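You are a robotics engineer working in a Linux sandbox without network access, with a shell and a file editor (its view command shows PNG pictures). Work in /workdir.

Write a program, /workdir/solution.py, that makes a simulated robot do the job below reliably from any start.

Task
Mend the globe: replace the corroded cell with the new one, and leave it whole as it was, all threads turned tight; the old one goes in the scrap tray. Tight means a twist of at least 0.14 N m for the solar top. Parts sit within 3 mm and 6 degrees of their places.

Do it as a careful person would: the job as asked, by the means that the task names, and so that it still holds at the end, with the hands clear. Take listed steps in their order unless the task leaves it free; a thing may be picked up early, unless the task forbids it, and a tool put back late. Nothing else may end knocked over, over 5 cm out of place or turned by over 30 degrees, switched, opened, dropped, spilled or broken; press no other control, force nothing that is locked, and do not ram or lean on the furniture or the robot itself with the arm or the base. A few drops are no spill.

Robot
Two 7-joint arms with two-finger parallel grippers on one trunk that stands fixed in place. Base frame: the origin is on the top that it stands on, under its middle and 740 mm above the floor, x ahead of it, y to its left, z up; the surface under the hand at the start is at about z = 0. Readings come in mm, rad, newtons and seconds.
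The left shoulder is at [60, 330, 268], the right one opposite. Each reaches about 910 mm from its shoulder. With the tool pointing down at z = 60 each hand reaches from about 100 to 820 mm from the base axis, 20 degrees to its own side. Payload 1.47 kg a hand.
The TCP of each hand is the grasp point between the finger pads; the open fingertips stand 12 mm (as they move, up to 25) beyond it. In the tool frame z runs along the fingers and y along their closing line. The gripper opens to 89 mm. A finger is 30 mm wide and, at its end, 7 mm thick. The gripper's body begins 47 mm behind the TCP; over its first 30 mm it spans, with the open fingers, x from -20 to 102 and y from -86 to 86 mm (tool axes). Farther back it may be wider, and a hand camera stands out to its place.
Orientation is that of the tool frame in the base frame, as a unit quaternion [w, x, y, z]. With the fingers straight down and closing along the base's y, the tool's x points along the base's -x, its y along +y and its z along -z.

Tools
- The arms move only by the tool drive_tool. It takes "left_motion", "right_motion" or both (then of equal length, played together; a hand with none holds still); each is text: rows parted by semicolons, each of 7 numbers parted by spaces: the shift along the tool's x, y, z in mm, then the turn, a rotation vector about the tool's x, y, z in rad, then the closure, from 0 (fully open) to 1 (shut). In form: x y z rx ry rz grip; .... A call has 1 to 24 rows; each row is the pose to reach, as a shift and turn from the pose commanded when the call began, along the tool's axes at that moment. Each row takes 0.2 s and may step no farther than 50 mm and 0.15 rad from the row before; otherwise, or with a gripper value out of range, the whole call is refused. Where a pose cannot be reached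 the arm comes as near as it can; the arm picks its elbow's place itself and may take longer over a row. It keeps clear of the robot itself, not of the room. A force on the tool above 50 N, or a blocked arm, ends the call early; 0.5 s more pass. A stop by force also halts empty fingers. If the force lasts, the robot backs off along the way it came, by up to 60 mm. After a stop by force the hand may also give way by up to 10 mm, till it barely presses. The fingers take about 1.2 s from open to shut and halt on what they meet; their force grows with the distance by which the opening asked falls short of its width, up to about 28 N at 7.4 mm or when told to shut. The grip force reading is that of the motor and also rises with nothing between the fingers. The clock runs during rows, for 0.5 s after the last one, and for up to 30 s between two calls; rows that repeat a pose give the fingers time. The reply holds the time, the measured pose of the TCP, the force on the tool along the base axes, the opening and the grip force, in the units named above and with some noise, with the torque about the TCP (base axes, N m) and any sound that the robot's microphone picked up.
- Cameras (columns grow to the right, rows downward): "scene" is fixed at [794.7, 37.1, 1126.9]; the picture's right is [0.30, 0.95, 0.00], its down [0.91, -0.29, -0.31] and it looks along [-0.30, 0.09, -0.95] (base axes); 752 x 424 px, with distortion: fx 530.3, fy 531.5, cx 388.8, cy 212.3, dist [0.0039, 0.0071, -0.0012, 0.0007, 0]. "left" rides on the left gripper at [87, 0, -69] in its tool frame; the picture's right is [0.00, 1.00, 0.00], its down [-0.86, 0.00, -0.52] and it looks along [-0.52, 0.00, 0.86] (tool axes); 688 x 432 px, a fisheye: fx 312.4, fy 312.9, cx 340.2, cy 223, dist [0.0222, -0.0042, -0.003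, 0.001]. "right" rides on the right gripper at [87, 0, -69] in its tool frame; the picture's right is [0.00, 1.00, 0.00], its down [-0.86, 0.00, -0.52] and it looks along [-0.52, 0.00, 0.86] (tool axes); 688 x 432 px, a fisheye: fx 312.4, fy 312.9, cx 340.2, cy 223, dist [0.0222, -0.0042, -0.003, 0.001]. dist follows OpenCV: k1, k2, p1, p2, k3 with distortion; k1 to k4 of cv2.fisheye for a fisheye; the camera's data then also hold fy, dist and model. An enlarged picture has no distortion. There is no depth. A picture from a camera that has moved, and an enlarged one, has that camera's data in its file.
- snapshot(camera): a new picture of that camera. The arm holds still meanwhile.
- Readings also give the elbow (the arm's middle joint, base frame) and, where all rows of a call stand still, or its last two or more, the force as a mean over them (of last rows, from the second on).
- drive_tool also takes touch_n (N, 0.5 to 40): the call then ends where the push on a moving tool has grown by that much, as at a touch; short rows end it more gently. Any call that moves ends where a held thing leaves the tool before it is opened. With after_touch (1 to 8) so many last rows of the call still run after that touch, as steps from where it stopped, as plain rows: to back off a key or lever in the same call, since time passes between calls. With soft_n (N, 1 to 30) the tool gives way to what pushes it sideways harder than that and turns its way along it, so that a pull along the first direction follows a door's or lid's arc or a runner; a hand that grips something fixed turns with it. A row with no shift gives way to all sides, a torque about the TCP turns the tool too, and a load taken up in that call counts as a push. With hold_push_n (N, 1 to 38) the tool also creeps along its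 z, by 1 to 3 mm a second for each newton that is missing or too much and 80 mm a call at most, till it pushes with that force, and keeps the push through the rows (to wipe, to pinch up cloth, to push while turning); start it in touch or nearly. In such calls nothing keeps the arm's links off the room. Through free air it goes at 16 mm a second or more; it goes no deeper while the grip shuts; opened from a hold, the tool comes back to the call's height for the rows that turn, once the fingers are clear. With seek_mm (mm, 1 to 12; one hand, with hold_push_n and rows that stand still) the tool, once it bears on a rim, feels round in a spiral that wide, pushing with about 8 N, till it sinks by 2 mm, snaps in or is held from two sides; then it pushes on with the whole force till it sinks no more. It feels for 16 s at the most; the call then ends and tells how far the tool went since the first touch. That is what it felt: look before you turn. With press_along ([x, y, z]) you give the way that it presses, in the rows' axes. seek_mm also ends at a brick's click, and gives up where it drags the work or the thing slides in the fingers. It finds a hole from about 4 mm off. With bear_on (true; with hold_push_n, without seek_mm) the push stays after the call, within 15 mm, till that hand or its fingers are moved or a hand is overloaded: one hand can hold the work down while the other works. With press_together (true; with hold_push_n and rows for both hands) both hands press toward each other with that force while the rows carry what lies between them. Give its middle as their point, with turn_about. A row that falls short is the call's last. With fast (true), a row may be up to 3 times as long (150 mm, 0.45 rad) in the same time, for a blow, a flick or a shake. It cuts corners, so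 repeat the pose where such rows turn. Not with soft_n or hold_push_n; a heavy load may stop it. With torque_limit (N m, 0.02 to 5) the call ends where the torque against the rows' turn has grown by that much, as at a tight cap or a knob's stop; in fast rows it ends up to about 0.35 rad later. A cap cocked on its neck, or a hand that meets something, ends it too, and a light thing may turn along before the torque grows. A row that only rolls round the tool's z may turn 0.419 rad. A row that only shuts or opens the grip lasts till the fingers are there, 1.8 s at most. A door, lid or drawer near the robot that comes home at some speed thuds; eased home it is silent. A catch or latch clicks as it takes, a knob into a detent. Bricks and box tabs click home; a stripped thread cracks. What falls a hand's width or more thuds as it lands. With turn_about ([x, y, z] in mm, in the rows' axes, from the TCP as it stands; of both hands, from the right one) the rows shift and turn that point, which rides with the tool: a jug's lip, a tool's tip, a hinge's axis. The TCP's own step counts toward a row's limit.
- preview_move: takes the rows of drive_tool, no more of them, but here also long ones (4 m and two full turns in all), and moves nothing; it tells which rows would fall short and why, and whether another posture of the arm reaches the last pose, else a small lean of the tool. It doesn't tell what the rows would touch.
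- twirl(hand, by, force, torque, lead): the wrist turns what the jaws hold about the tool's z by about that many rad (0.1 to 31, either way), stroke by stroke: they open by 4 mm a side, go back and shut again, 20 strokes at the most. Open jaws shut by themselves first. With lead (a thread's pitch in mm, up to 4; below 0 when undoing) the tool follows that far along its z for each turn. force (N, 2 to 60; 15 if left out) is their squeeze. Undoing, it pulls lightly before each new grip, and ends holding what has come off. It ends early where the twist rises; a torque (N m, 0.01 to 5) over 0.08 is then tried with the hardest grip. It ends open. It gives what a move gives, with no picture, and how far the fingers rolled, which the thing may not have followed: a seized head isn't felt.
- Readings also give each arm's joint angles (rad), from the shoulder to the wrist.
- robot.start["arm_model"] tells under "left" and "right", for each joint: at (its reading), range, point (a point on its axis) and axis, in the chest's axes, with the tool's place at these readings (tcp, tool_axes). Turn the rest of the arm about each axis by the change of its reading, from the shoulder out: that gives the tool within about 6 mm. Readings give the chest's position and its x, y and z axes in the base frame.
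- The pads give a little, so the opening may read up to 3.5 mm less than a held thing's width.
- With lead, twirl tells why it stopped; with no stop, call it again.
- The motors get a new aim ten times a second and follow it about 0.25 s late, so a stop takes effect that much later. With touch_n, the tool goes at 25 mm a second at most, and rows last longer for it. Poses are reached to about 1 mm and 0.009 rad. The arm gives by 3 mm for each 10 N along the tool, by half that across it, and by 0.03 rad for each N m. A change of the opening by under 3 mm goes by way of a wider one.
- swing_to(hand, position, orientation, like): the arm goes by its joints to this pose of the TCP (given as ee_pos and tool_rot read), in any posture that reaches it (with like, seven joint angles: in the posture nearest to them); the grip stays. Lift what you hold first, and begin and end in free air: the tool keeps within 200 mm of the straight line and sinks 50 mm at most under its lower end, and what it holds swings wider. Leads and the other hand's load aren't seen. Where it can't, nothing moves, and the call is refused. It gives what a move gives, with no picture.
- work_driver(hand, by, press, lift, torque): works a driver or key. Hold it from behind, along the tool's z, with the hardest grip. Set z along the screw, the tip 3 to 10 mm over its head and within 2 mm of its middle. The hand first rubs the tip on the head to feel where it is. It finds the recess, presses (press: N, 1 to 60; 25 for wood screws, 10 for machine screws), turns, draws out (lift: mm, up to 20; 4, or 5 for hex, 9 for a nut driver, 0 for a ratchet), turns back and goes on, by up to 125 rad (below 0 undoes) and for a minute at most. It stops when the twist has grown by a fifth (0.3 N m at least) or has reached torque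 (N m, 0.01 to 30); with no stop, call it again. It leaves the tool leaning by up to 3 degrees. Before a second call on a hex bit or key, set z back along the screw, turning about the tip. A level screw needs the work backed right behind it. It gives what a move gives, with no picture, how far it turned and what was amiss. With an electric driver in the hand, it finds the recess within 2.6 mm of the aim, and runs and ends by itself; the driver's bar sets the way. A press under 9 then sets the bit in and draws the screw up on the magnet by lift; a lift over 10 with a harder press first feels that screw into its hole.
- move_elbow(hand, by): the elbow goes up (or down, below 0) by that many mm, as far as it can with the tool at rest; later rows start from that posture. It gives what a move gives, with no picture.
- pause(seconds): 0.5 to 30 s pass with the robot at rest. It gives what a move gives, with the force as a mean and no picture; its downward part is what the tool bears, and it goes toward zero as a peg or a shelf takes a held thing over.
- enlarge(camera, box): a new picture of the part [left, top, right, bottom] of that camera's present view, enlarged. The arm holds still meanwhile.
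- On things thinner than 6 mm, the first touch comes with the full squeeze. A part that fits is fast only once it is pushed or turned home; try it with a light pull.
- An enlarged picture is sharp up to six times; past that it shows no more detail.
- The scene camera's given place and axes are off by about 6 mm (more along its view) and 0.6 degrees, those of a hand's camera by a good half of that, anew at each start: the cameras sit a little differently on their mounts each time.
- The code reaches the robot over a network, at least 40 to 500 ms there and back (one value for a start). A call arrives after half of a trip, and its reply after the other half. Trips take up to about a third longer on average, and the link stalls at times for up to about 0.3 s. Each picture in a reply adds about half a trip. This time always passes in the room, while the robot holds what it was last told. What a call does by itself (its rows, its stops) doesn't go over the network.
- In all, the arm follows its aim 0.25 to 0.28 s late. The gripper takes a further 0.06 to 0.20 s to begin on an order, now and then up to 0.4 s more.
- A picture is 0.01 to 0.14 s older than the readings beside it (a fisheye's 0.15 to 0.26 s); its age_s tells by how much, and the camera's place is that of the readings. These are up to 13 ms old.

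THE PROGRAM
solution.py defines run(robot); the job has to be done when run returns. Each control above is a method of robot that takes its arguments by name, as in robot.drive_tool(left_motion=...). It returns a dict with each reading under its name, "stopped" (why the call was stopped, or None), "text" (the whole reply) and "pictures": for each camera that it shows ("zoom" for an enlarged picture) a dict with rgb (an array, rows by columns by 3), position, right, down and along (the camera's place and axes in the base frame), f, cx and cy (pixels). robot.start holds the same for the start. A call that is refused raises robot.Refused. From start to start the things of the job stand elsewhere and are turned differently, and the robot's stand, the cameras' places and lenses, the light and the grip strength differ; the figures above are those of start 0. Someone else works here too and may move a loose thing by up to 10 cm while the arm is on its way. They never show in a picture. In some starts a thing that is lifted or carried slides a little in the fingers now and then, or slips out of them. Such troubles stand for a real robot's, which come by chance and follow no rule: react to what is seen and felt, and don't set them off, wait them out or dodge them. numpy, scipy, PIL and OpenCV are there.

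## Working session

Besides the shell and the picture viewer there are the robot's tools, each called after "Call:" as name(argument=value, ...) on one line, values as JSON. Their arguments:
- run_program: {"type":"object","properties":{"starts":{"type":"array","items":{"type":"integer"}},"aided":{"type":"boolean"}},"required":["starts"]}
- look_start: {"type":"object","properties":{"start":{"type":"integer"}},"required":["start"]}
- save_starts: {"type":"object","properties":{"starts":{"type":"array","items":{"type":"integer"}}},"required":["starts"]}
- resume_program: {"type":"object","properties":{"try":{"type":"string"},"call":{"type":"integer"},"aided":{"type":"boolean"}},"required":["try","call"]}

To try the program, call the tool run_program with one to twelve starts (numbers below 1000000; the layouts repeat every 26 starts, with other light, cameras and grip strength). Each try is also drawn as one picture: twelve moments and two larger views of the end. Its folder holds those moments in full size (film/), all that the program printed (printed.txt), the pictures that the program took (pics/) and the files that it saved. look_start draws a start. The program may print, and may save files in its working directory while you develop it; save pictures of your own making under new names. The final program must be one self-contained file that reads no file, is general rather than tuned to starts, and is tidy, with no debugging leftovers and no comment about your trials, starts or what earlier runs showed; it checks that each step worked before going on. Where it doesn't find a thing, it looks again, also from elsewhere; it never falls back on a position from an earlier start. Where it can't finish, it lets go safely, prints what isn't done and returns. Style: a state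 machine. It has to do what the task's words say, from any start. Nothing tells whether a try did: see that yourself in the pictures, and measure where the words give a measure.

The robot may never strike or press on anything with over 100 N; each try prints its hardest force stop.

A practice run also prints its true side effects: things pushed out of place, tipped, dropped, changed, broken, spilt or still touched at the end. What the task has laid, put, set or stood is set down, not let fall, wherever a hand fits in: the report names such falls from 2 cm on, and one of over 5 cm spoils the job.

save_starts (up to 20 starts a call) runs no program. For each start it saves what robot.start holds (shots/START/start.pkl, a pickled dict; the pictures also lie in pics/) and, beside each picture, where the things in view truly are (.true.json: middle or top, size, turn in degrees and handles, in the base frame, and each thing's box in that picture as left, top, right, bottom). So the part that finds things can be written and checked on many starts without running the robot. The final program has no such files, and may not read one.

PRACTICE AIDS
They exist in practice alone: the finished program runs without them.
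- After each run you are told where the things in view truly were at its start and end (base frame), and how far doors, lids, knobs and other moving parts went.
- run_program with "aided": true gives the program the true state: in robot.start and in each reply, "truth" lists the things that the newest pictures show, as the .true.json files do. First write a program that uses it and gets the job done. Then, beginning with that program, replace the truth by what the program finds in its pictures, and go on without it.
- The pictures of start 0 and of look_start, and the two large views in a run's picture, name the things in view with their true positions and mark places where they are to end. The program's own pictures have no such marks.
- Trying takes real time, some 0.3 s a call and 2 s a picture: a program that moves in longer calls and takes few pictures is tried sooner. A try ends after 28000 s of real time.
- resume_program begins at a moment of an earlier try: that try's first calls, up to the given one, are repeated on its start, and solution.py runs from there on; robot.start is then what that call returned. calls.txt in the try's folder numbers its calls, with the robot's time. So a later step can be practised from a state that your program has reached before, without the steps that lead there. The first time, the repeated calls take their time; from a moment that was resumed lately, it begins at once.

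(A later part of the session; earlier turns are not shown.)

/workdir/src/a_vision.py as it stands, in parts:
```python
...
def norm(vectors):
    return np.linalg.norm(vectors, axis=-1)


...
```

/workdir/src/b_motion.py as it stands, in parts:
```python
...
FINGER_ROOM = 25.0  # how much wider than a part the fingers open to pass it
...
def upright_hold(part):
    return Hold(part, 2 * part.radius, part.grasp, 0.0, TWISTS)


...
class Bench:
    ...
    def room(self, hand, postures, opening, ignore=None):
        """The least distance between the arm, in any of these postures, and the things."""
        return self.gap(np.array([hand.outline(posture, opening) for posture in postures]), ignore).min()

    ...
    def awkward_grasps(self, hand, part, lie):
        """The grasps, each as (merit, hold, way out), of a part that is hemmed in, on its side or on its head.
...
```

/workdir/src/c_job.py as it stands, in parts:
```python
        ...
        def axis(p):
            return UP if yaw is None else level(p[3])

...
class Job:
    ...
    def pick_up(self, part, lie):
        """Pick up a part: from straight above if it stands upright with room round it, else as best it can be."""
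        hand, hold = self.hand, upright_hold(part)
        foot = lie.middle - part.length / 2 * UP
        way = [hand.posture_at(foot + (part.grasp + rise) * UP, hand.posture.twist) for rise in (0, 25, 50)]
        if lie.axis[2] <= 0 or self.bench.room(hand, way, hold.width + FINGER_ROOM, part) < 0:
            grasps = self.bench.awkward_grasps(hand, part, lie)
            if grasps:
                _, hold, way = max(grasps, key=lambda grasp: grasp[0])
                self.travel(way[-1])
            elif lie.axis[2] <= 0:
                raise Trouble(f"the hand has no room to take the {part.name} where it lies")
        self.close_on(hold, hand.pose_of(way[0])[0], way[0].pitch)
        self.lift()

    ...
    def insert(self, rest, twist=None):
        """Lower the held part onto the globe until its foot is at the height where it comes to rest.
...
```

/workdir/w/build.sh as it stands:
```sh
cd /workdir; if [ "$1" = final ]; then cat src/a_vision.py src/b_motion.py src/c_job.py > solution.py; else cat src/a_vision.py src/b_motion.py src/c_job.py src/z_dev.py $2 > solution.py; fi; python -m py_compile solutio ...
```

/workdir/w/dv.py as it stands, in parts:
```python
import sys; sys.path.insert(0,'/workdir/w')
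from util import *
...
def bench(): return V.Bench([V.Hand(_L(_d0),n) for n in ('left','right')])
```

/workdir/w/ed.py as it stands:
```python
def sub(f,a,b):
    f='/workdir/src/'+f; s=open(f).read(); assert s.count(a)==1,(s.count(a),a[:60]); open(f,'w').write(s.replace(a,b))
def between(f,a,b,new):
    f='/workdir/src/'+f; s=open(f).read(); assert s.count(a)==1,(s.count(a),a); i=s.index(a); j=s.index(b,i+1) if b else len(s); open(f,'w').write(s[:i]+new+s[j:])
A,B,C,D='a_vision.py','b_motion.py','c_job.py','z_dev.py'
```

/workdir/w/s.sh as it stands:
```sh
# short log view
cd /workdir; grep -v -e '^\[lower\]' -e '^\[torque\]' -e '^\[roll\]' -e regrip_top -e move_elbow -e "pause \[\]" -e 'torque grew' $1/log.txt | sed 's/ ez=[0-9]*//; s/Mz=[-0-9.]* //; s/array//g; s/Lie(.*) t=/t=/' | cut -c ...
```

```bash
cd /workdir && sh w/s.sh runs/027_start68 230 | head -50
```

```text
[survey] -> inspect  ERR globe lantern [15.13  6.82] leaf=[872.4  82.    6.2] boxes={'scrap tray': ([269.28, -19.22,   2.78]), 'cell board': ([736.05, -74.47,   1.37])} parts={}
[calibrate] -> None t=388.0 r p=[471.8 -29.  248.6] b=-1.98 F=[ 0.6  0.8 -0.1] w=88.6 ERR scrap tray [-2.58  2.09] mount=[-3.26 -0.55 -1.96] [-0.01  0.02 -0.29]
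[inspect] -> scrap_old_cell t=394.4 r p=[453.  -67.3 249.6] b=-0.01 F=[ 0.   0.4 -0.9] w=88.6 ERR globe lantern [0.45 0.78] g=[479.45 -52.22] crown=new cell
[examine] corroded cell [272.28 -20.34  25.  ] -> t=410.5 r p=[253.3 -34.7 110. ] b=0.24 F=[0.  0.5 0.3] w=88.6 ERR corroded cell [-0.32  0.76 -4.  ] (([260.68, -34.24,  25.  ]), ([0., 0., 1.])) tilt=0
   ROOM corroded cell 29.5
[close_on] ('corroded cell', 18.0, 57.0, 0.0) [260.68 -34.24  57.  ] 0.0 -> None t=423.6 r p=[260.4 -34.   57.1] b=0.25 F=[ 0.1 -0.2 -0.6] w=17.6 
[view_tray] -> [259.17 -33.88   4.  ] t=429.1 r p=[257.2 -31.4 174.7] b=0.24 F=[-0.8  0.2  0.3] w=17.6 
[set_down] [259.17 -33.88   4.  ] -> None t=440.6 r p=[258.7 -34.6 117.8] b=0.13 F=[-0.4  0.2  0.2] w=42.5 
[inspect] -> press_on_cap t=446.9 r p=[456.7 -73.4 249.2] b=0.12 F=[0.6 0.7 0. ] w=42.5 ERR globe lantern [0.46 0.78] g=[479.46 -52.22] crown=new cell
[examine] contact cap [ 495.85 -110.79   13.  ] -> t=471.7 r p=[ 516.9 -132.4  181.1] b=-0.60 F=[ 0.2 -0.7  0. ] w=89.0 ERR contact cap [-1.65  2.36  0.  ] (([ 484.35, -122.64,   17.  ]), ([ 0.98, -0.19,  0.  ])) tilt=165
   ROOM contact cap -63.5
PRINT press_on_cap: the hand has no room to take the contact cap where it lies
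[recover] -> None t=476.5 r p=[ 516.8 -132.   238.8] b=-0.60 F=[0.8 0.7 0.1] w=89.0 
[inspect] -> press_on_cap t=480.7 r p=[456.  -68.  251.1] b=-0.00 F=[ 0.  -0.3  0.3] w=89.0 ERR globe lantern [0.31 0.71] g=[479.31 -52.29] crown=new cell
[examine] contact cap [ 484.35 -122.64   17.  ] -> t=498.4 r p=[ 516.3 -124.1  221.3] b=-0.46 F=[ 0.3 -0.4  0.3] w=89.0 ERR contact cap [-1.12  2.59  0.  ] (([ 484.88, -122.41,   17.  ]), ([ 1.  , -0.04,  0.  ])) tilt=165
   ROOM contact cap -56.5
PRINT press_on_cap: the fingers missed the contact cap
[recover] -> None t=524.4 r p=[ 482.8 -156.5   85.5] b=-2.00 F=[-0.3  0.5 -0.3] w=58.0 
[inspect] -> press_on_cap t=529.9 r p=[457.8 -31.2 253. ] b=-1.35 F=[-0.4  0.3  0.8] w=58.0 ERR globe lantern [0.22 0.81] g=[479.22 -52.19] crown=new cell
[examine] contact cap [ 484.88 -122.41   17.  ] -> t=550.3 r p=[493.  -89.3 219. ] b=0.77 F=[-0.5 -0.3  1.1] w=88.4 ERR contact cap [-1.77  2.96  0.  ] (([ 483.23, -122.04,   17.  ]), ([0.28, 0.96, 0.  ])) tilt=165
   ROOM contact cap -62.5
PRINT press_on_cap: the hand has no room to take the contact cap where it lies
[recover] -> None t=555.1 r p=[492.5 -88.9 279. ] b=0.77 F=[ 0.1 -0.5  0. ] w=88.4 
[inspect] -> press_on_cap t=557.7 r p=[471.6 -82.1 250.6] b=0.73 F=[ 0.3  0.3 -0.5] w=88.4 ERR globe lantern [0.49 0.77] g=[479.49 -52.23] crown=new cell
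[examine] contact cap [ 483.23 -122.04   17.  ] -> t=580.2 r p=[491.3 -91.1 219.7] b=0.78 F=[ 0.3 -0.5  0.4] w=88.4 ERR contact cap [-2.19  2.77  0.  ] (([ 482.81, -122.23,   17.  ]), ([0.28, 0.96, 0.  ])) tilt=165
   ROOM contact cap -62.8
PRINT press_on_cap: the hand has no room to take the contact cap where it lies
[recover] -> None t=585.0 r p=[489.7 -90.8 278.7] b=0.78 F=[-0.7  0.1  0.6] w=88.4 
[inspect] -> press_on_cap t=587.5 r p=[473.9 -81.9 250.3] b=0.74 F=[ 0.  -0.1  0.3] w=88.4 ERR globe lantern [0.4  0.97] g=[479.4  -52.03] crown=new cell
[examine] contact cap [ 482.81 -122.23   17.  ] -> t=610.5 r p=[490.8 -91.7 217.3] b=0.79 F=[-0.3  0.2 -0.4] w=88.4 ERR contact cap [-2.2   2.57  0.  ] (([ 482.8 , -122.43,   17.  ]), ([0.27, 0.96, 0.  ])) tilt=165
   ROOM contact cap -62.6
PRINT press_on_cap: the hand has no room to take the contact cap where it lies
[recover] -> None t=615.3 r p=[491.1 -91.5 277.8] b=0.79 F=[ 0.6 -0.7  0.1] w=88.4 
[inspect] -> press_on_cap t=619.4 r p=[456.3 -69.3 252.4] b=0.12 F=[-0.7  0.1  0.8] w=88.4 ERR globe lantern [0.33 0.93] g=[479.33 -52.07] crown=new cell
[examine] contact cap [ 482.8  -122.43   17.  ] -> t=641.1 r p=[492.7 -91.8 219.2] b=0.74 F=[ 0.4 -1.2 -0.1] w=88.4 ERR contact cap [-2.11  3.09  0.  ] (([ 482.89, -121.91,   17.  ]), ([0.32, 0.95, 0.  ])) tilt=165
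   ROOM contact cap -61.8
PRINT press_on_cap: the hand has no room to take the contact cap where it lies
[recover] -> None t=646.0 r p=[493.5 -89.9 278.8] b=0.74 F=[-0.1  0.  -0.3] w=88.4 
[inspect] -> press_on_cap t=649.1 r p=[471.5 -83.2 248.4] b=0.73 F=[-0.4  0.2 -0.8] w=88.4 ERR globe lantern [0.34 0.67] g=[479.34 -52.33] crown=new cell
PRINT Not finished: the new cell is not in place under its cap; the solar top is not screwed tight
END 649.1 cpu 33.898594923
```

View /workdir/runs/027_start68/film.png

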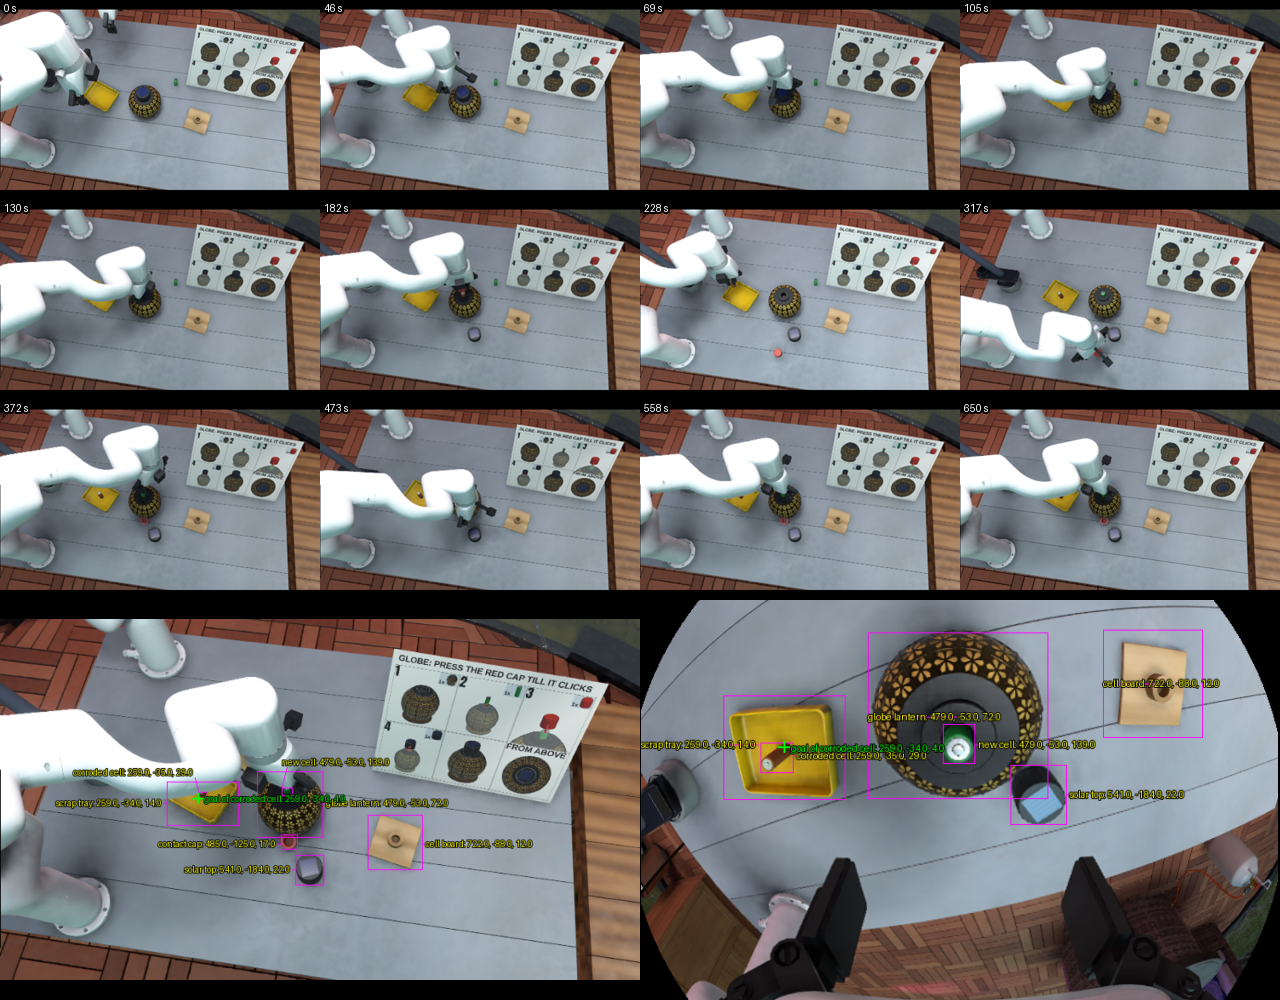

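Call:
run_program(starts=[112,113,114,115,116,117,118,119,120,121,122,123])

```text
start 112: the program ran to its end; ended at 530 s after 340 calls; force stops 0; side effects: none; picture: runs/028_start112/film.png
truly, at the start (base frame, mm): globe lantern middle [160.0, -26.0, 72.0], turned -145.0 degrees; new cell middle [197.0, -219.0, 33.0], turned 113.0 degrees; solar top middle [160.0, -26.0, 156.0], turned -145.0 degrees; scrap tray top [231.0, 217.0, 4.0], turned -62.0 degrees; globe lantern leaflet middle [434.0, -307.0, 133.0], turned -85.0 degrees; cell board middle [231.0, -218.0, 12.0], turned -94.0 degrees; scrap tray middle [231.0, 217.0, 14.0], turned -62.0 degrees
truly, at the end (base frame, mm): globe lantern middle [161.0, -24.0, 72.0], turned -147.0 degrees; new cell middle [160.0, -23.0, 139.0], turned -165.0 degrees; contact cap middle [161.0, -24.0, 157.0], turned -73.0 degrees; solar top middle [161.0, -24.0, 156.0], turned -117.0 degrees; corroded cell middle [232.0, 217.0, 29.0], turned -132.0 degrees; scrap tray top [231.0, 217.0, 4.0], turned -62.0 degrees; globe lantern leaflet middle [434.0, -307.0, 133.0], turned -85.0 degrees; cell board middle [231.0, -218.0, 12.0], turned -94.0 degrees; scrap tray middle [231.0, 217.0, 14.0], turned -62.0 degrees
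The globe is mended: new cell in, cap clicked home, top tight, old cell in the tray.

start 113: the program ran to its end; ended at 582 s after 339 calls; force stops 0; side effects: none; picture: runs/028_start113/film.png
truly, at the start (base frame, mm): globe lantern middle [376.0, 150.0, 72.0], turned 45.0 degrees; new cell middle [502.0, 25.0, 25.0], turned 157.0 degrees; solar top middle [376.0, 150.0, 156.0], turned 45.0 degrees; scrap tray top [245.0, -39.0, 4.0], turned 61.0 degrees; scrap tray middle [245.0, -39.0, 14.0], turned 61.0 degrees; globe lantern leaflet middle [474.0, 509.0, 133.0], turned 30.0 degrees; cell board middle [565.0, 205.0, 12.0], turned 37.0 degrees
truly, at the end (base frame, mm): globe lantern middle [378.0, 149.0, 72.0], turned 44.0 degrees; solar top middle [378.0, 149.0, 156.0], turned -22.0 degrees; corroded cell middle [245.0, -40.0, 29.0], turned 5.0 degrees; scrap tray top [245.0, -39.0, 4.0], turned 61.0 degrees; globe lantern leaflet middle [474.0, 509.0, 133.0], turned 30.0 degrees
press_on_cap: the fingers missed the contact cap
The globe is mended: new cell in, cap clicked home, top tight, old cell in the tray.

start 114: the program ran to its end; ended at 524 s after 340 calls; force stops 0; side effects: none; picture: runs/028_start114/film.png
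truly, at the start (base frame, mm): globe lantern middle [336.0, 95.0, 72.0], turned 98.0 degrees; new cell middle [464.0, 37.0, 25.0], turned 0.0 degrees; solar top middle [336.0, 95.0, 156.0], turned 98.0 degrees; scrap tray top [246.0, -89.0, 4.0], turned 48.0 degrees; globe lantern leaflet middle [462.0, 494.0, 133.0], turned 52.0 degrees
truly, at the end (base frame, mm): globe lantern middle [337.0, 96.0, 72.0], turned 98.0 degrees; new cell middle [337.0, 96.0, 139.0], turned 65.0 degrees; solar top middle [337.0, 96.0, 156.0], turned 62.0 degrees; corroded cell middle [247.0, -88.0, 29.0], turned 87.0 degrees; scrap tray top [246.0, -89.0, 4.0], turned 48.0 degrees; globe lantern leaflet middle [462.0, 494.0, 133.0], turned 52.0 degrees
put_on_top: the solar top slipped out of the hand
The globe is mended: new cell in, cap clicked home, top tight, old cell in the tray.

start 115: the program ran to its end; ended at 491 s after 312 calls; force stops 0; side effects: none; picture: runs/028_start115/film.png
truly, at the start (base frame, mm): globe lantern middle [486.0, 36.0, 72.0], turned 30.0 degrees; new cell middle [428.0, 194.0, 25.0], turned -137.0 degrees; solar top middle [486.0, 36.0, 156.0], turned 30.0 degrees; scrap tray top [254.0, -57.0, 4.0], turned 19.0 degrees; cell board middle [559.0, 209.0, 12.0], turned 58.0 degrees; scrap tray middle [254.0, -57.0, 14.0], turned 19.0 degrees; globe lantern leaflet middle [506.0, 508.0, 133.0], turned 31.0 degrees
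truly, at the end (base frame, mm): globe lantern middle [486.0, 36.0, 72.0], turned 30.0 degrees; solar top middle [486.0, 36.0, 156.0], turned -1.0 degrees; corroded cell middle [253.0, -56.0, 29.0], turned -54.0 degrees; scrap tray top [254.0, -57.0, 4.0], turned 19.0 degrees; globe lantern leaflet middle [506.0, 508.0, 133.0], turned 31.0 degrees
The globe is mended: new cell in, cap clicked home, top tight, old cell in the tray.

start 116: the program ran to its end; ended at 566 s after 322 calls; force stops 0; side effects: none; picture: runs/028_start116/film.png
truly, at the start (base frame, mm): globe lantern middle [284.0, 69.0, 72.0], turned 25.0 degrees; new cell middle [411.0, 195.0, 33.0], turned -123.0 degrees; solar top middle [284.0, 69.0, 156.0], turned 25.0 degrees; scrap tray top [129.0, -61.0, 4.0], turned 54.0 degrees; globe lantern leaflet middle [365.0, 488.0, 133.0], turned 55.0 degrees; cell board middle [423.0, 239.0, 12.0], turned 40.0 degrees
truly, at the end (base frame, mm): globe lantern middle [289.0, 72.0, 72.0], turned 32.0 degrees; new cell middle [290.0, 72.0, 139.0], turned -124.0 degrees; solar top middle [289.0, 72.0, 156.0], turned -43.0 degrees; corroded cell middle [130.0, -59.0, 29.0], turned -5.0 degrees; scrap tray top [129.0, -61.0, 4.0], turned 54.0 degrees; globe lantern leaflet middle [365.0, 488.0, 133.0], turned 55.0 degrees; cell board middle [423.0, 239.0, 12.0], turned 40.0 degrees
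The globe is mended: new cell in, cap clicked home, top tight, old cell in the tray.

start 117: the program ran to its end; ended at 529 s after 346 calls; force stops 0; side effects: none; picture: runs/028_start117/film.png
truly, at the start (base frame, mm): globe lantern middle [317.0, 28.0, 72.0], turned 32.0 degrees; new cell middle [189.0, 117.0, 25.0], turned 33.0 degrees; solar top middle [317.0, 28.0, 156.0], turned 32.0 degrees; scrap tray top [137.0, -38.0, 4.0], turned 46.0 degrees; globe lantern leaflet middle [380.0, 481.0, 133.0], turned 48.0 degrees; cell board middle [491.0, 260.0, 12.0], turned 26.0 degrees; scrap tray middle [137.0, -38.0, 14.0], turned 46.0 degrees
truly, at the end (base frame, mm): globe lantern middle [317.0, 28.0, 72.0], turned 31.0 degrees; contact cap middle [317.0, 28.0, 157.0], turned -19.0 degrees; solar top middle [317.0, 28.0, 156.0], turned 4.0 degrees; corroded cell middle [135.0, -36.0, 29.0], turned 4.0 degrees; scrap tray top [137.0, -38.0, 4.0], turned 46.0 degrees; globe lantern leaflet middle [380.0, 481.0, 133.0], turned 48.0 degrees; cell board middle [491.0, 260.0, 12.0], turned 26.0 degrees
The globe is mended: new cell in, cap clicked home, top tight, old cell in the tray.

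start 118: the program ran to its end; ended at 801 s after 468 calls; force stops 0; side effects: none; picture: runs/028_start118/film.png
truly, at the start (base frame, mm): globe lantern middle [155.0, 153.0, 72.0], turned 107.0 degrees; new cell middle [317.0, 116.0, 25.0], turned 49.0 degrees; solar top middle [155.0, 153.0, 156.0], turned 107.0 degrees; scrap tray top [116.0, -87.0, 4.0], turned 50.0 degrees; globe lantern leaflet middle [322.0, 504.0, 133.0], turned 58.0 degrees; cell board middle [407.0, 194.0, 12.0], turned 44.0 degrees
truly, at the end (base frame, mm): globe lantern middle [155.0, 151.0, 72.0], turned 105.0 degrees; solar top middle [155.0, 151.0, 156.0], turned 79.0 degrees; corroded cell middle [117.0, -93.0, 13.0], turned 81.0 degrees; scrap tray top [116.0, -87.0, 4.0], turned 50.0 degrees; globe lantern leaflet middle [322.0, 504.0, 133.0], turned 58.0 degrees; cell board middle [407.0, 194.0, 12.0], turned 44.0 degrees
scrap_old_cell: the corroded cell is left for the other hand
scrap_old_cell: the corroded cell slipped out of the hand
The globe is mended: new cell in, cap clicked home, top tight, old cell in the tray.

start 119: the program ran to its end; ended at 491 s after 333 calls; force stops 0; side effects: none; picture: runs/028_start119/film.png
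truly, at the start (base frame, mm): globe lantern middle [176.0, -41.0, 72.0], turned -78.0 degrees; new cell middle [289.0, -136.0, 25.0], turned -9.0 degrees; solar top middle [176.0, -41.0, 156.0], turned -78.0 degrees; scrap tray top [192.0, 140.0, 4.0], turned -92.0 degrees; globe lantern leaflet middle [428.0, -429.0, 133.0], turned -94.0 degrees; scrap tray middle [192.0, 140.0, 14.0], turned -92.0 degrees; cell board middle [204.0, -283.0, 12.0], turned -65.0 degrees
truly, at the end (base frame, mm): globe lantern middle [176.0, -41.0, 72.0], turned -78.0 degrees; new cell middle [176.0, -42.0, 139.0], turned 88.0 degrees; contact cap middle [176.0, -41.0, 157.0], turned -26.0 degrees; solar top middle [176.0, -41.0, 156.0], turned -47.0 degrees; corroded cell middle [193.0, 139.0, 29.0], turned -67.0 degrees; scrap tray top [192.0, 140.0, 4.0], turned -92.0 degrees; globe lantern leaflet middle [428.0, -429.0, 133.0], turned -94.0 degrees; cell board middle [204.0, -283.0, 12.0], turned -65.0 degrees
The globe is mended: new cell in, cap clicked home, top tight, old cell in the tray.

start 120: the program ran to its end; ended at 491 s after 332 calls; force stops 0; side effects: none; picture: runs/028_start120/film.png
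truly, at the start (base frame, mm): globe lantern middle [479.0, -53.0, 72.0], turned -48.0 degrees; new cell middle [600.0, 81.0, 25.0], turned -122.0 degrees; solar top middle [479.0, -53.0, 156.0], turned -48.0 degrees; scrap tray top [259.0, -34.0, 4.0], turned -21.0 degrees; scrap tray middle [259.0, -34.0, 14.0], turned -21.0 degrees
truly, at the end (base frame, mm): globe lantern middle [480.0, -52.0, 72.0], turned -50.0 degrees; solar top middle [480.0, -52.0, 156.0], turned -75.0 degrees; corroded cell middle [259.0, -38.0, 29.0], turned -39.0 degrees; scrap tray top [259.0, -34.0, 4.0], turned -21.0 degrees
The globe is mended: new cell in, cap clicked home, top tight, old cell in the tray.

start 121: the program ran to its end; ended at 477 s after 316 calls; force stops 0; side effects: none; picture: runs/028_start121/film.png
truly, at the start (base frame, mm): globe lantern middle [267.0, -1.0, 72.0], turned 68.0 degrees; new cell middle [441.0, 143.0, 33.0], turned 131.0 degrees; solar top middle [267.0, -1.0, 156.0], turned 68.0 degrees; scrap tray top [99.0, -114.0, 4.0], turned 34.0 degrees; cell board middle [398.0, 162.0, 12.0], turned 44.0 degrees; globe lantern leaflet middle [369.0, 409.0, 133.0], turned 38.0 degrees; scrap tray middle [99.0, -114.0, 14.0], turned 34.0 degrees
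truly, at the end (base frame, mm): globe lantern middle [268.0, -1.0, 72.0], turned 67.0 degrees; new cell middle [268.0, -1.0, 139.0], turned -142.0 degrees; solar top middle [268.0, -1.0, 156.0], turned 17.0 degrees; corroded cell middle [99.0, -114.0, 29.0], turned 48.0 degrees; scrap tray top [99.0, -114.0, 4.0], turned 34.0 degrees; globe lantern leaflet middle [369.0, 409.0, 133.0], turned 38.0 degrees
The globe is mended: new cell in, cap clicked home, top tight, old cell in the tray.

start 122: the program ran to its end; ended at 503 s after 328 calls; force stops 0; side effects: none; picture: runs/028_start122/film.png
truly, at the start (base frame, mm): globe lantern middle [453.0, -30.0, 72.0], turned 43.0 degrees; new cell middle [617.0, 125.0, 25.0], turned -17.0 degrees; solar top middle [453.0, -30.0, 156.0], turned 43.0 degrees; scrap tray top [226.0, -74.0, 4.0], turned 65.0 degrees; cell board middle [543.0, 254.0, 12.0], turned 17.0 degrees; scrap tray middle [226.0, -74.0, 14.0], turned 65.0 degrees
truly, at the end (base frame, mm): globe lantern middle [453.0, -29.0, 72.0], turned 43.0 degrees; contact cap middle [453.0, -29.0, 157.0], turned -87.0 degrees; solar top middle [453.0, -29.0, 156.0], turned -40.0 degrees; corroded cell middle [226.0, -76.0, 29.0], turned 63.0 degrees; scrap tray top [226.0, -74.0, 4.0], turned 65.0 degrees; globe lantern leaflet middle [495.0, 515.0, 133.0], turned 53.0 degrees
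The globe is mended: new cell in, cap clicked home, top tight, old cell in the tray.

start 123: the program ran to its end; ended at 519 s after 315 calls; force stops 0; side effects: none; picture: runs/028_start123/film.png
truly, at the start (base frame, mm): globe lantern middle [358.0, 172.0, 72.0], turned 48.0 degrees; new cell middle [415.0, 22.0, 25.0], turned 175.0 degrees; solar top middle [358.0, 172.0, 156.0], turned 48.0 degrees; scrap tray top [229.0, -24.0, 4.0], turned 69.0 degrees; scrap tray middle [229.0, -24.0, 14.0], turned 69.0 degrees
truly, at the end (base frame, mm): globe lantern middle [359.0, 169.0, 72.0], turned 51.0 degrees; solar top middle [359.0, 169.0, 156.0], turned 3.0 degrees; corroded cell middle [230.0, -21.0, 29.0], turned -12.0 degrees; scrap tray top [229.0, -24.0, 4.0], turned 69.0 degrees; globe lantern leaflet middle [485.0, 513.0, 133.0], turned 42.0 degrees
The globe is mended: new cell in, cap clicked home, top tight, old cell in the tray.
```

```bash
cd /workdir && grep -h ROOM runs/028_*/log.txt | sort -k4 -n | awk '{printf "%s %s:%s; ", $2,$3,$4}'; echo; for s in $(seq 112 123); do echo -n "$s: "; grep '^\[torque\]' runs/028_start$s/log.txt | tail -5 | awk '{printf "%.3f ", $3}'; grep -c snap runs/028_start$s/log.txt | tr '\n' ' '; grep -o "heard: [a-z, ]*" runs/028_start$s/log.txt | tr '\n' ';'; echo; done; sh w/s.sh runs/028_start113 230 | sed -n '/press_on_cap/,/put_on_top/p'
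```

```text
new cell:-23.2; contact cap:14.1; new cell:14.1; new cell:14.8; new cell:17.0; solar top:18.2; new cell:22.1; new cell:23.7; corroded cell:33.2; new cell:37.4; new cell:38.5; contact cap:42.1; contact cap:42.4; contact cap:42.5; solar top:42.8; new cell:43.4; contact cap:43.7; solar top:45.5; contact cap:47.3; solar top:50.8; new cell:51.0; contact cap:51.7; solar top:52.5; contact cap:54.7; solar top:55.3; contact cap:57.7; corroded cell:60.0; new cell:60.0; solar top:60.3; new cell:62.4; contact cap:63.2; solar top:67.0; contact cap:72.0; contact cap:77.2; contact cap:77.7; solar top:77.9; solar top:78.4; solar top:79.8; solar top:87.9; solar top:88.3; 
112: 0.135 0.170 0.168 0.212 0.232 1 heard: pop;heard: snap;
113: 0.128 0.190 0.217 0.215 0.338 1 heard: pop;heard: snap;
114: 0.135 0.158 0.190 0.217 0.242 1 heard: pop;heard: snap;
115: 0.010 0.115 0.145 0.210 0.227 1 heard: pop;heard: snap;
116: 0.145 0.195 0.218 0.212 0.248 1 heard: pop;heard: snap;
117: 0.110 0.185 0.183 0.190 0.487 1 heard: pop;heard: snap;
118: 0.178 0.203 0.205 0.203 0.575 1 heard: pop;heard: thud;heard: snap;
119: 0.107 0.163 0.185 0.217 0.250 1 heard: pop;heard: snap;
120: 0.178 0.217 0.218 0.220 0.603 1 heard: pop;heard: snap;
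121: 0.168 0.165 0.208 0.215 0.297 1 heard: pop;heard: snap;
122: 0.150 0.175 0.208 0.212 0.255 1 heard: pop;heard: snap;
123: 0.103 0.135 0.168 0.203 0.225 1 heard: pop;heard: snap;
[inspect] -> press_on_cap t=319.1 l p=[350.6 162.4 250.1] b=0.01 F=[ 0.4  0.8 -0.5] w=42.4  g=[376.22 148.15] crown=new cell
[examine] contact cap [620. 360.  13.] -> t=332.2 l p=[620.1 358.1  82.1] b=0.00 F=[-0.2 -0.2 -0.1] w=88.4  (([619.77, 358.36,  13.  ]), ([0., 0., 1.])) tilt=None
   ROOM contact cap 43.7
PRINT press_on_cap: the fingers missed the contact cap
[recover] -> None t=348.3 l p=[619.  357.7  86. ] b=0.00 F=[-0.7  0.4  0.3] w=24.6 
[inspect] -> press_on_cap t=354.3 l p=[352.2 162.4 250.4] b=0.00 F=[ 0.5  0.4 -0.5] w=24.6  g=[376.25 148.28] crown=new cell
[examine] contact cap [619.77 358.36  13.  ] -> t=372.9 l p=[622.8 433.   82.8] b=-1.22 F=[ 0.3 -0.1  0.3] w=88.6  (([621.48, 433.99,  13.  ]), ([0., 0., 1.])) tilt=None
   ROOM contact cap 14.1
[close_on] ('contact cap', 34.0, 27.0, 0.0) [621.48 433.99  27.  ] 0.0 -> None t=388.6 l p=[621.3 434.2  26.9] b=-1.23 F=[ 0.3 -0.5 -0.1] w=34.0 
   held contact cap [ 0.12 -0.   26.55] 
[insert] 145.0 -> None t=412.4 l p=[376.3 148.7 172.1] b=-0.12 F=[-0.4 -0.1  2.4] w=33.3 
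    > 415.2 drive_tool ['heard: snap']
[inspect] -> put_on_top t=423.4 l p=[350.6 162.7 249.6] b=0.00 F=[ 0.  -0.2 -0.7] w=58.7  g=[376.24 148.1 ] crown=contact cap
```

```bash
cd /workdir && sh w/s.sh runs/028_start118 200 | sed -n '/scrap_old_cell/,/put_in_new/p'; echo; sh w/s.sh runs/028_start114 200 | sed -n '/put_on_top/,$p'
```

```text
[inspect] -> scrap_old_cell t=224.5 l p=[130.7 169.4 251.4] b=0.48 F=[-0.1  0.1  0. ] w=58.5  g=[154.58 152.2 ] crown=corroded cell
[close_on] ('corroded cell', 18.0, 57.0, 0.0) [154.64 152.43 171.  ] -> None t=245.1 l p=[155.3 153.4 170.5] b=0.36 F=[ 0.  -0.3  1.7] w=17.7 
[set_down] [490.  30.   0.] -> None t=261.3 l p=[489.1  30.5 121.2] b=0.25 F=[ 0.6  0.  -0.1] w=42.4 
PRINT scrap_old_cell: the corroded cell is left for the other hand
[recover] -> None t=265.8 l p=[490.7  31.4 180.9] b=0.24 F=[-0.1  1.1  0.1] w=42.4 
[inspect] -> scrap_old_cell t=271.3 l p=[135.6 176.5 248.9] b=0.13 F=[-0.6  0.8  0. ] w=42.4  g=[154.42 152.41] crown=None
[examine] corroded cell [490.  30.  25.] -> t=292.5 r p=[488.   26.7 112.3] b=0.97 F=[-1.  -0.6  0.5] w=89.1  (([491.45,  27.02,  25.  ]), ([0., 0., 1.])) tilt=None
   ROOM corroded cell 60.0
[close_on] ('corroded cell', 18.0, 57.0, 0.0) [491.45  27.02  57.  ] 0.0 -> None t=304.6 r p=[491.7  27.5  57.4] b=0.97 F=[0.2 0.3 0. ] w=18.0 
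    > 309.9 drive_tool ['heard: thud', 'stopped in row 11 (right hand): the held thing left the tool; the commanded pose is now the measured one']
PRINT scrap_old_cell: the corroded cell slipped out of the hand
[recover] -> None t=314.8 r p=[259.2  10.9 249.1] b=0.59 F=[0.  0.8 0.3] w=24.5 
[inspect] -> scrap_old_cell t=327.6 l p=[140.8 180.1 250.7] b=-0.00 F=[ 0.1 -0.2 -0.2] w=42.4  g=[154.59 152.42] crown=None
[examine] corroded cell [377.07 460.07  25.  ] -> None t=383.3 l p=[389.1 461.4 211.7] b=-0.18 F=[ 0.3  0.1 -0.5] w=88.7  None tilt=None
[examine] corroded cell [459.65 569.32  25.  ] -> None t=444.9 l p=[467.2 579.4 152. ] b=-1.10 F=[-0.2 -0.7 -0.3] w=88.7  None tilt=None
[examine] corroded cell [423.46  12.27  25.  ] -> t=474.4 r p=[426.8  13.5 112.7] b=-0.12 F=[ 0.4 -0.3 -0.2] w=89.0  (([422.61,   7.85,   9.  ]), ([ 0.75, -0.66,  0.  ])) tilt=None
   ROOM corroded cell 33.2
[close_on] ('corroded cell', 50.0, 31.0, 0.0) [422.61   7.85  31.  ] 0.0 -> None t=490.3 r p=[422.2   7.6  31.2] b=0.09 F=[-0.1 -0.1  0.7] w=50.6 
[view_tray] -> [117.46 -90.     4.  ] t=498.0 r p=[113.  -91.4 173.5] b=-0.01 F=[-1.1  0.3  0.1] w=49.9 
[set_down] [117.46 -90.     4.  ] -> None t=509.6 r p=[116.6 -89.4 100.7] b=0.07 F=[ 0.2 -0.3  0.1] w=75.0 
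[inspect] -> put_in_new_cell t=525.4 l p=[143.7 180.3 249.7] b=-0.12 F=[-0.3 -0.3  0.5] w=88.7  g=[154.52 152.44] crown=None

[inspect] -> put_on_top t=355.6 r p=[320.9  71.6 250. ] b=0.00 F=[0.3 0.6 0.5] w=59.0  g=[337.07  95.77] crown=contact cap
[examine] solar top [ 490. -100.   22.] -> t=367.3 r p=[497.6 -99.2  83.5] b=-0.00 F=[-0.3  1.2  0. ] w=88.7  (([490.64, -98.27,  22.  ]), ([0., 0., 1.])) tilt=None
   ROOM solar top 87.9
[close_on] ('solar top', 58.0, 28.0, 0.0) [490.64 -98.27  28.  ] 0.0 -> None t=377.9 r p=[490.6 -98.7  28.2] b=-0.00 F=[0.9 0.1 0.1] w=58.0 
    > 381.4 drive_tool ['stopped in row 1 (right hand): the held thing left the tool; the commanded pose is now the measured one']
PRINT put_on_top: the solar top slipped out of the hand
[recover] -> None t=386.2 r p=[489.5 -99.2 143.2] b=-0.00 F=[ 0.  -0.1 -0.3] w=24.6 
[inspect] -> put_on_top t=390.9 r p=[323.1  70.4 250. ] b=0.00 F=[-0.5  0.6 -0.5] w=24.6  g=[337.17  95.75] crown=contact cap
[examine] solar top [483.79 -85.67  22.  ] -> t=402.9 r p=[492.1 -99.3  83.8] b=-0.01 F=[ 0.7  0.  -0.2] w=89.0  (([490.52, -97.54,  22.  ]), ([0., 0., 1.])) tilt=None
   ROOM solar top 88.3
[close_on] ('solar top', 58.0, 28.0, 0.0) [490.52 -97.54  28.  ] 0.0 -> None t=412.2 r p=[490.7 -97.2  28. ] b=-0.01 F=[-0.1 -0.1 -0.2] w=56.9 
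   held solar top [-0.39 -0.   30.22] 
[insert] 138.5 2.2 -> None t=435.5 r p=[336.2  95.1 169.5] b=2.20 F=[-3.2 -2.1  0.6] w=56.9 
[screw_down] -> True t=509.7 r p=[337.   96.  164.9] b=0.61 F=[-2.6 -3.7  7.7] w=57.6 
[inspect] -> finish t=517.5 r p=[333.4  66.4 248.3] b=0.48 F=[-0.6  0.4 -0.6] w=82.5  g=[337.4   96.17] crown=solar top
PRINT The globe is mended: new cell in, cap clicked home, top tight, old cell in the tray.
END 523.6 cpu 32.094589845
```

```bash
cd /workdir && f=$(grep -l "ROOM new cell -23" runs/028_*/log.txt); echo $f; sh w/s.sh $(dirname $f) 260 | sed -n '1,3p;/put_in_new/,/press_on_cap/p'
```

```text
runs/028_start112/log.txt
[survey] -> inspect   leaf=[ 336.2  -312.8     4.77] boxes={'scrap tray': ([231.16, 215.07,   2.07]), 'cell board': ([ 225.63, -212.08,    3.07])} parts={'new cell': ([ 185.04, -209.14,   25.  ])}
[calibrate] -> None t=44.6 l p=[187.3 -32.1 249. ] b=-1.98 F=[-0.2 -0.1  0.4] w=88.8  mount=[ 1.78 -1.89  6.71] [-0.01 -0.21 -0.05]
[inspect] -> take_off_top t=50.9 l p=[152.1   2.6 249.4] b=-0.01 F=[0.2 0.1 0.5] w=88.8  g=[160.64 -25.37] crown=solar top
[inspect] -> put_in_new_cell t=232.1 l p=[139.   -4.8 251. ] b=0.49 F=[-0.1 -0.4 -0.2] w=42.2  g=[160.91 -25.69] crown=None
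[calibrate] -> None t=271.9 r p=[138.2  -5.4 252.5] b=-1.98 F=[-0.5 -0.7  0. ] w=88.7  mount=[ 2.45 -2.7   1.17] [ 0.02 -0.45 -0.05]
[examine] new cell [ 185.04 -209.14   25.  ] -> t=283.8 r p=[ 209.2 -212.6  152.1] b=-0.97 F=[-0.1  0.1  0.2] w=88.7  (([ 196.4 , -218.55,   25.  ]), ([0., 0., 1.])) tilt=None
   ROOM new cell -23.2
[close_on] ('new cell', 18.0, 57.0, 0.0) [ 196.4  -218.55   57.  ] 0.0 -> None t=298.2 r p=[ 196.3 -218.2   56.8] b=-0.98 F=[ 0.1 -0.6  0.4] w=18.3 
   held new cell [-0.  0. 57.] 
    > 319.6 drive_tool ['the right tool went since the first touch: [-0.9, -2.1, -22.4]', 'stopped in row 4 (right hand): it sank and bears again, or is held from two sides; the commanded pose is now the measured one']
[insert] 114.0 -> None t=322.7 r p=[160.1 -26.2 169.4] b=0.00 F=[ 0.4 -0.1  1. ] w=18.3 
[inspect] -> press_on_cap t=329.9 r p=[151.5 -53.  249.9] b=0.00 F=[-0.6 -0.5  0.1] w=42.5  g=[160.37 -24.95] crown=new cell
```

View /workdir/runs/028_start112/film.png

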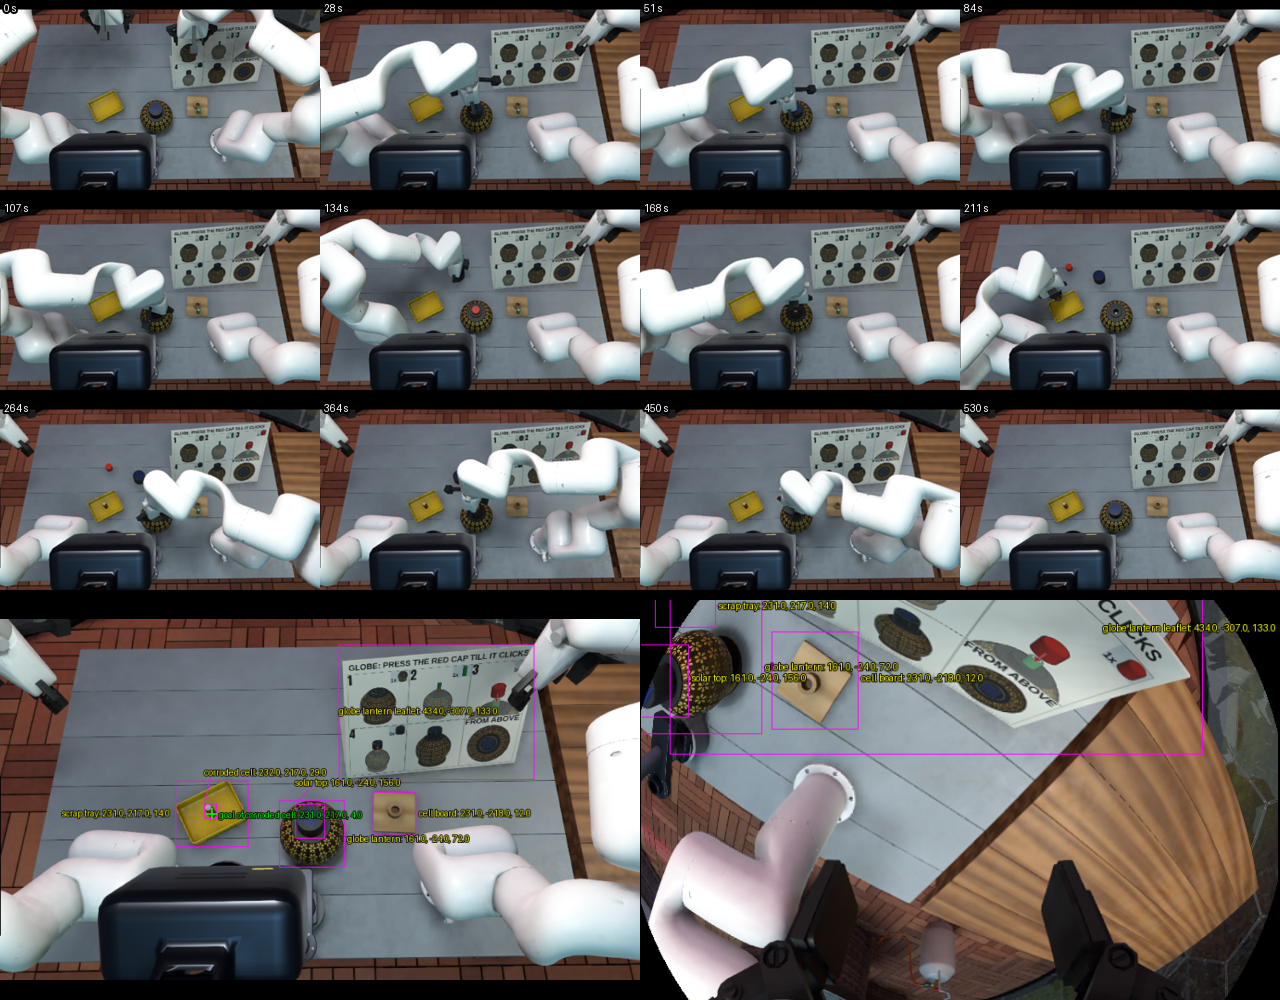

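```bash
cd /workdir && cat > /tmp/e.py <<'EOF'
import sys; sys.path.insert(0,'/workdir/w')
from ed import *
sub(C, '''        if lie.axis[2] <= 0 or self.bench.room(hand, way, hold.width + FINGER_ROOM, part) < 0:
            grasps = self.bench.awkward_grasps(hand, part, lie)
''', '''        hemmed_in = norm((foot - bench.globe)[:2]) < 140 and bench.room(hand, way, hold.width + FINGER_ROOM, part) < 2
        if lie.axis[2] <= 0 or hemmed_in:
            grasps = bench.awkward_grasps(hand, part, lie)
''')
sub(C, '''        hand, hold = self.hand, upright_hold(part)
''', '''        hand, bench, hold = self.hand, self.bench, upright_hold(part)
''')
EOF
python /tmp/e.py && sh w/build.sh dev && awk 'length>120' src/[abc]*.py
```

```text
1582 solution.py
```

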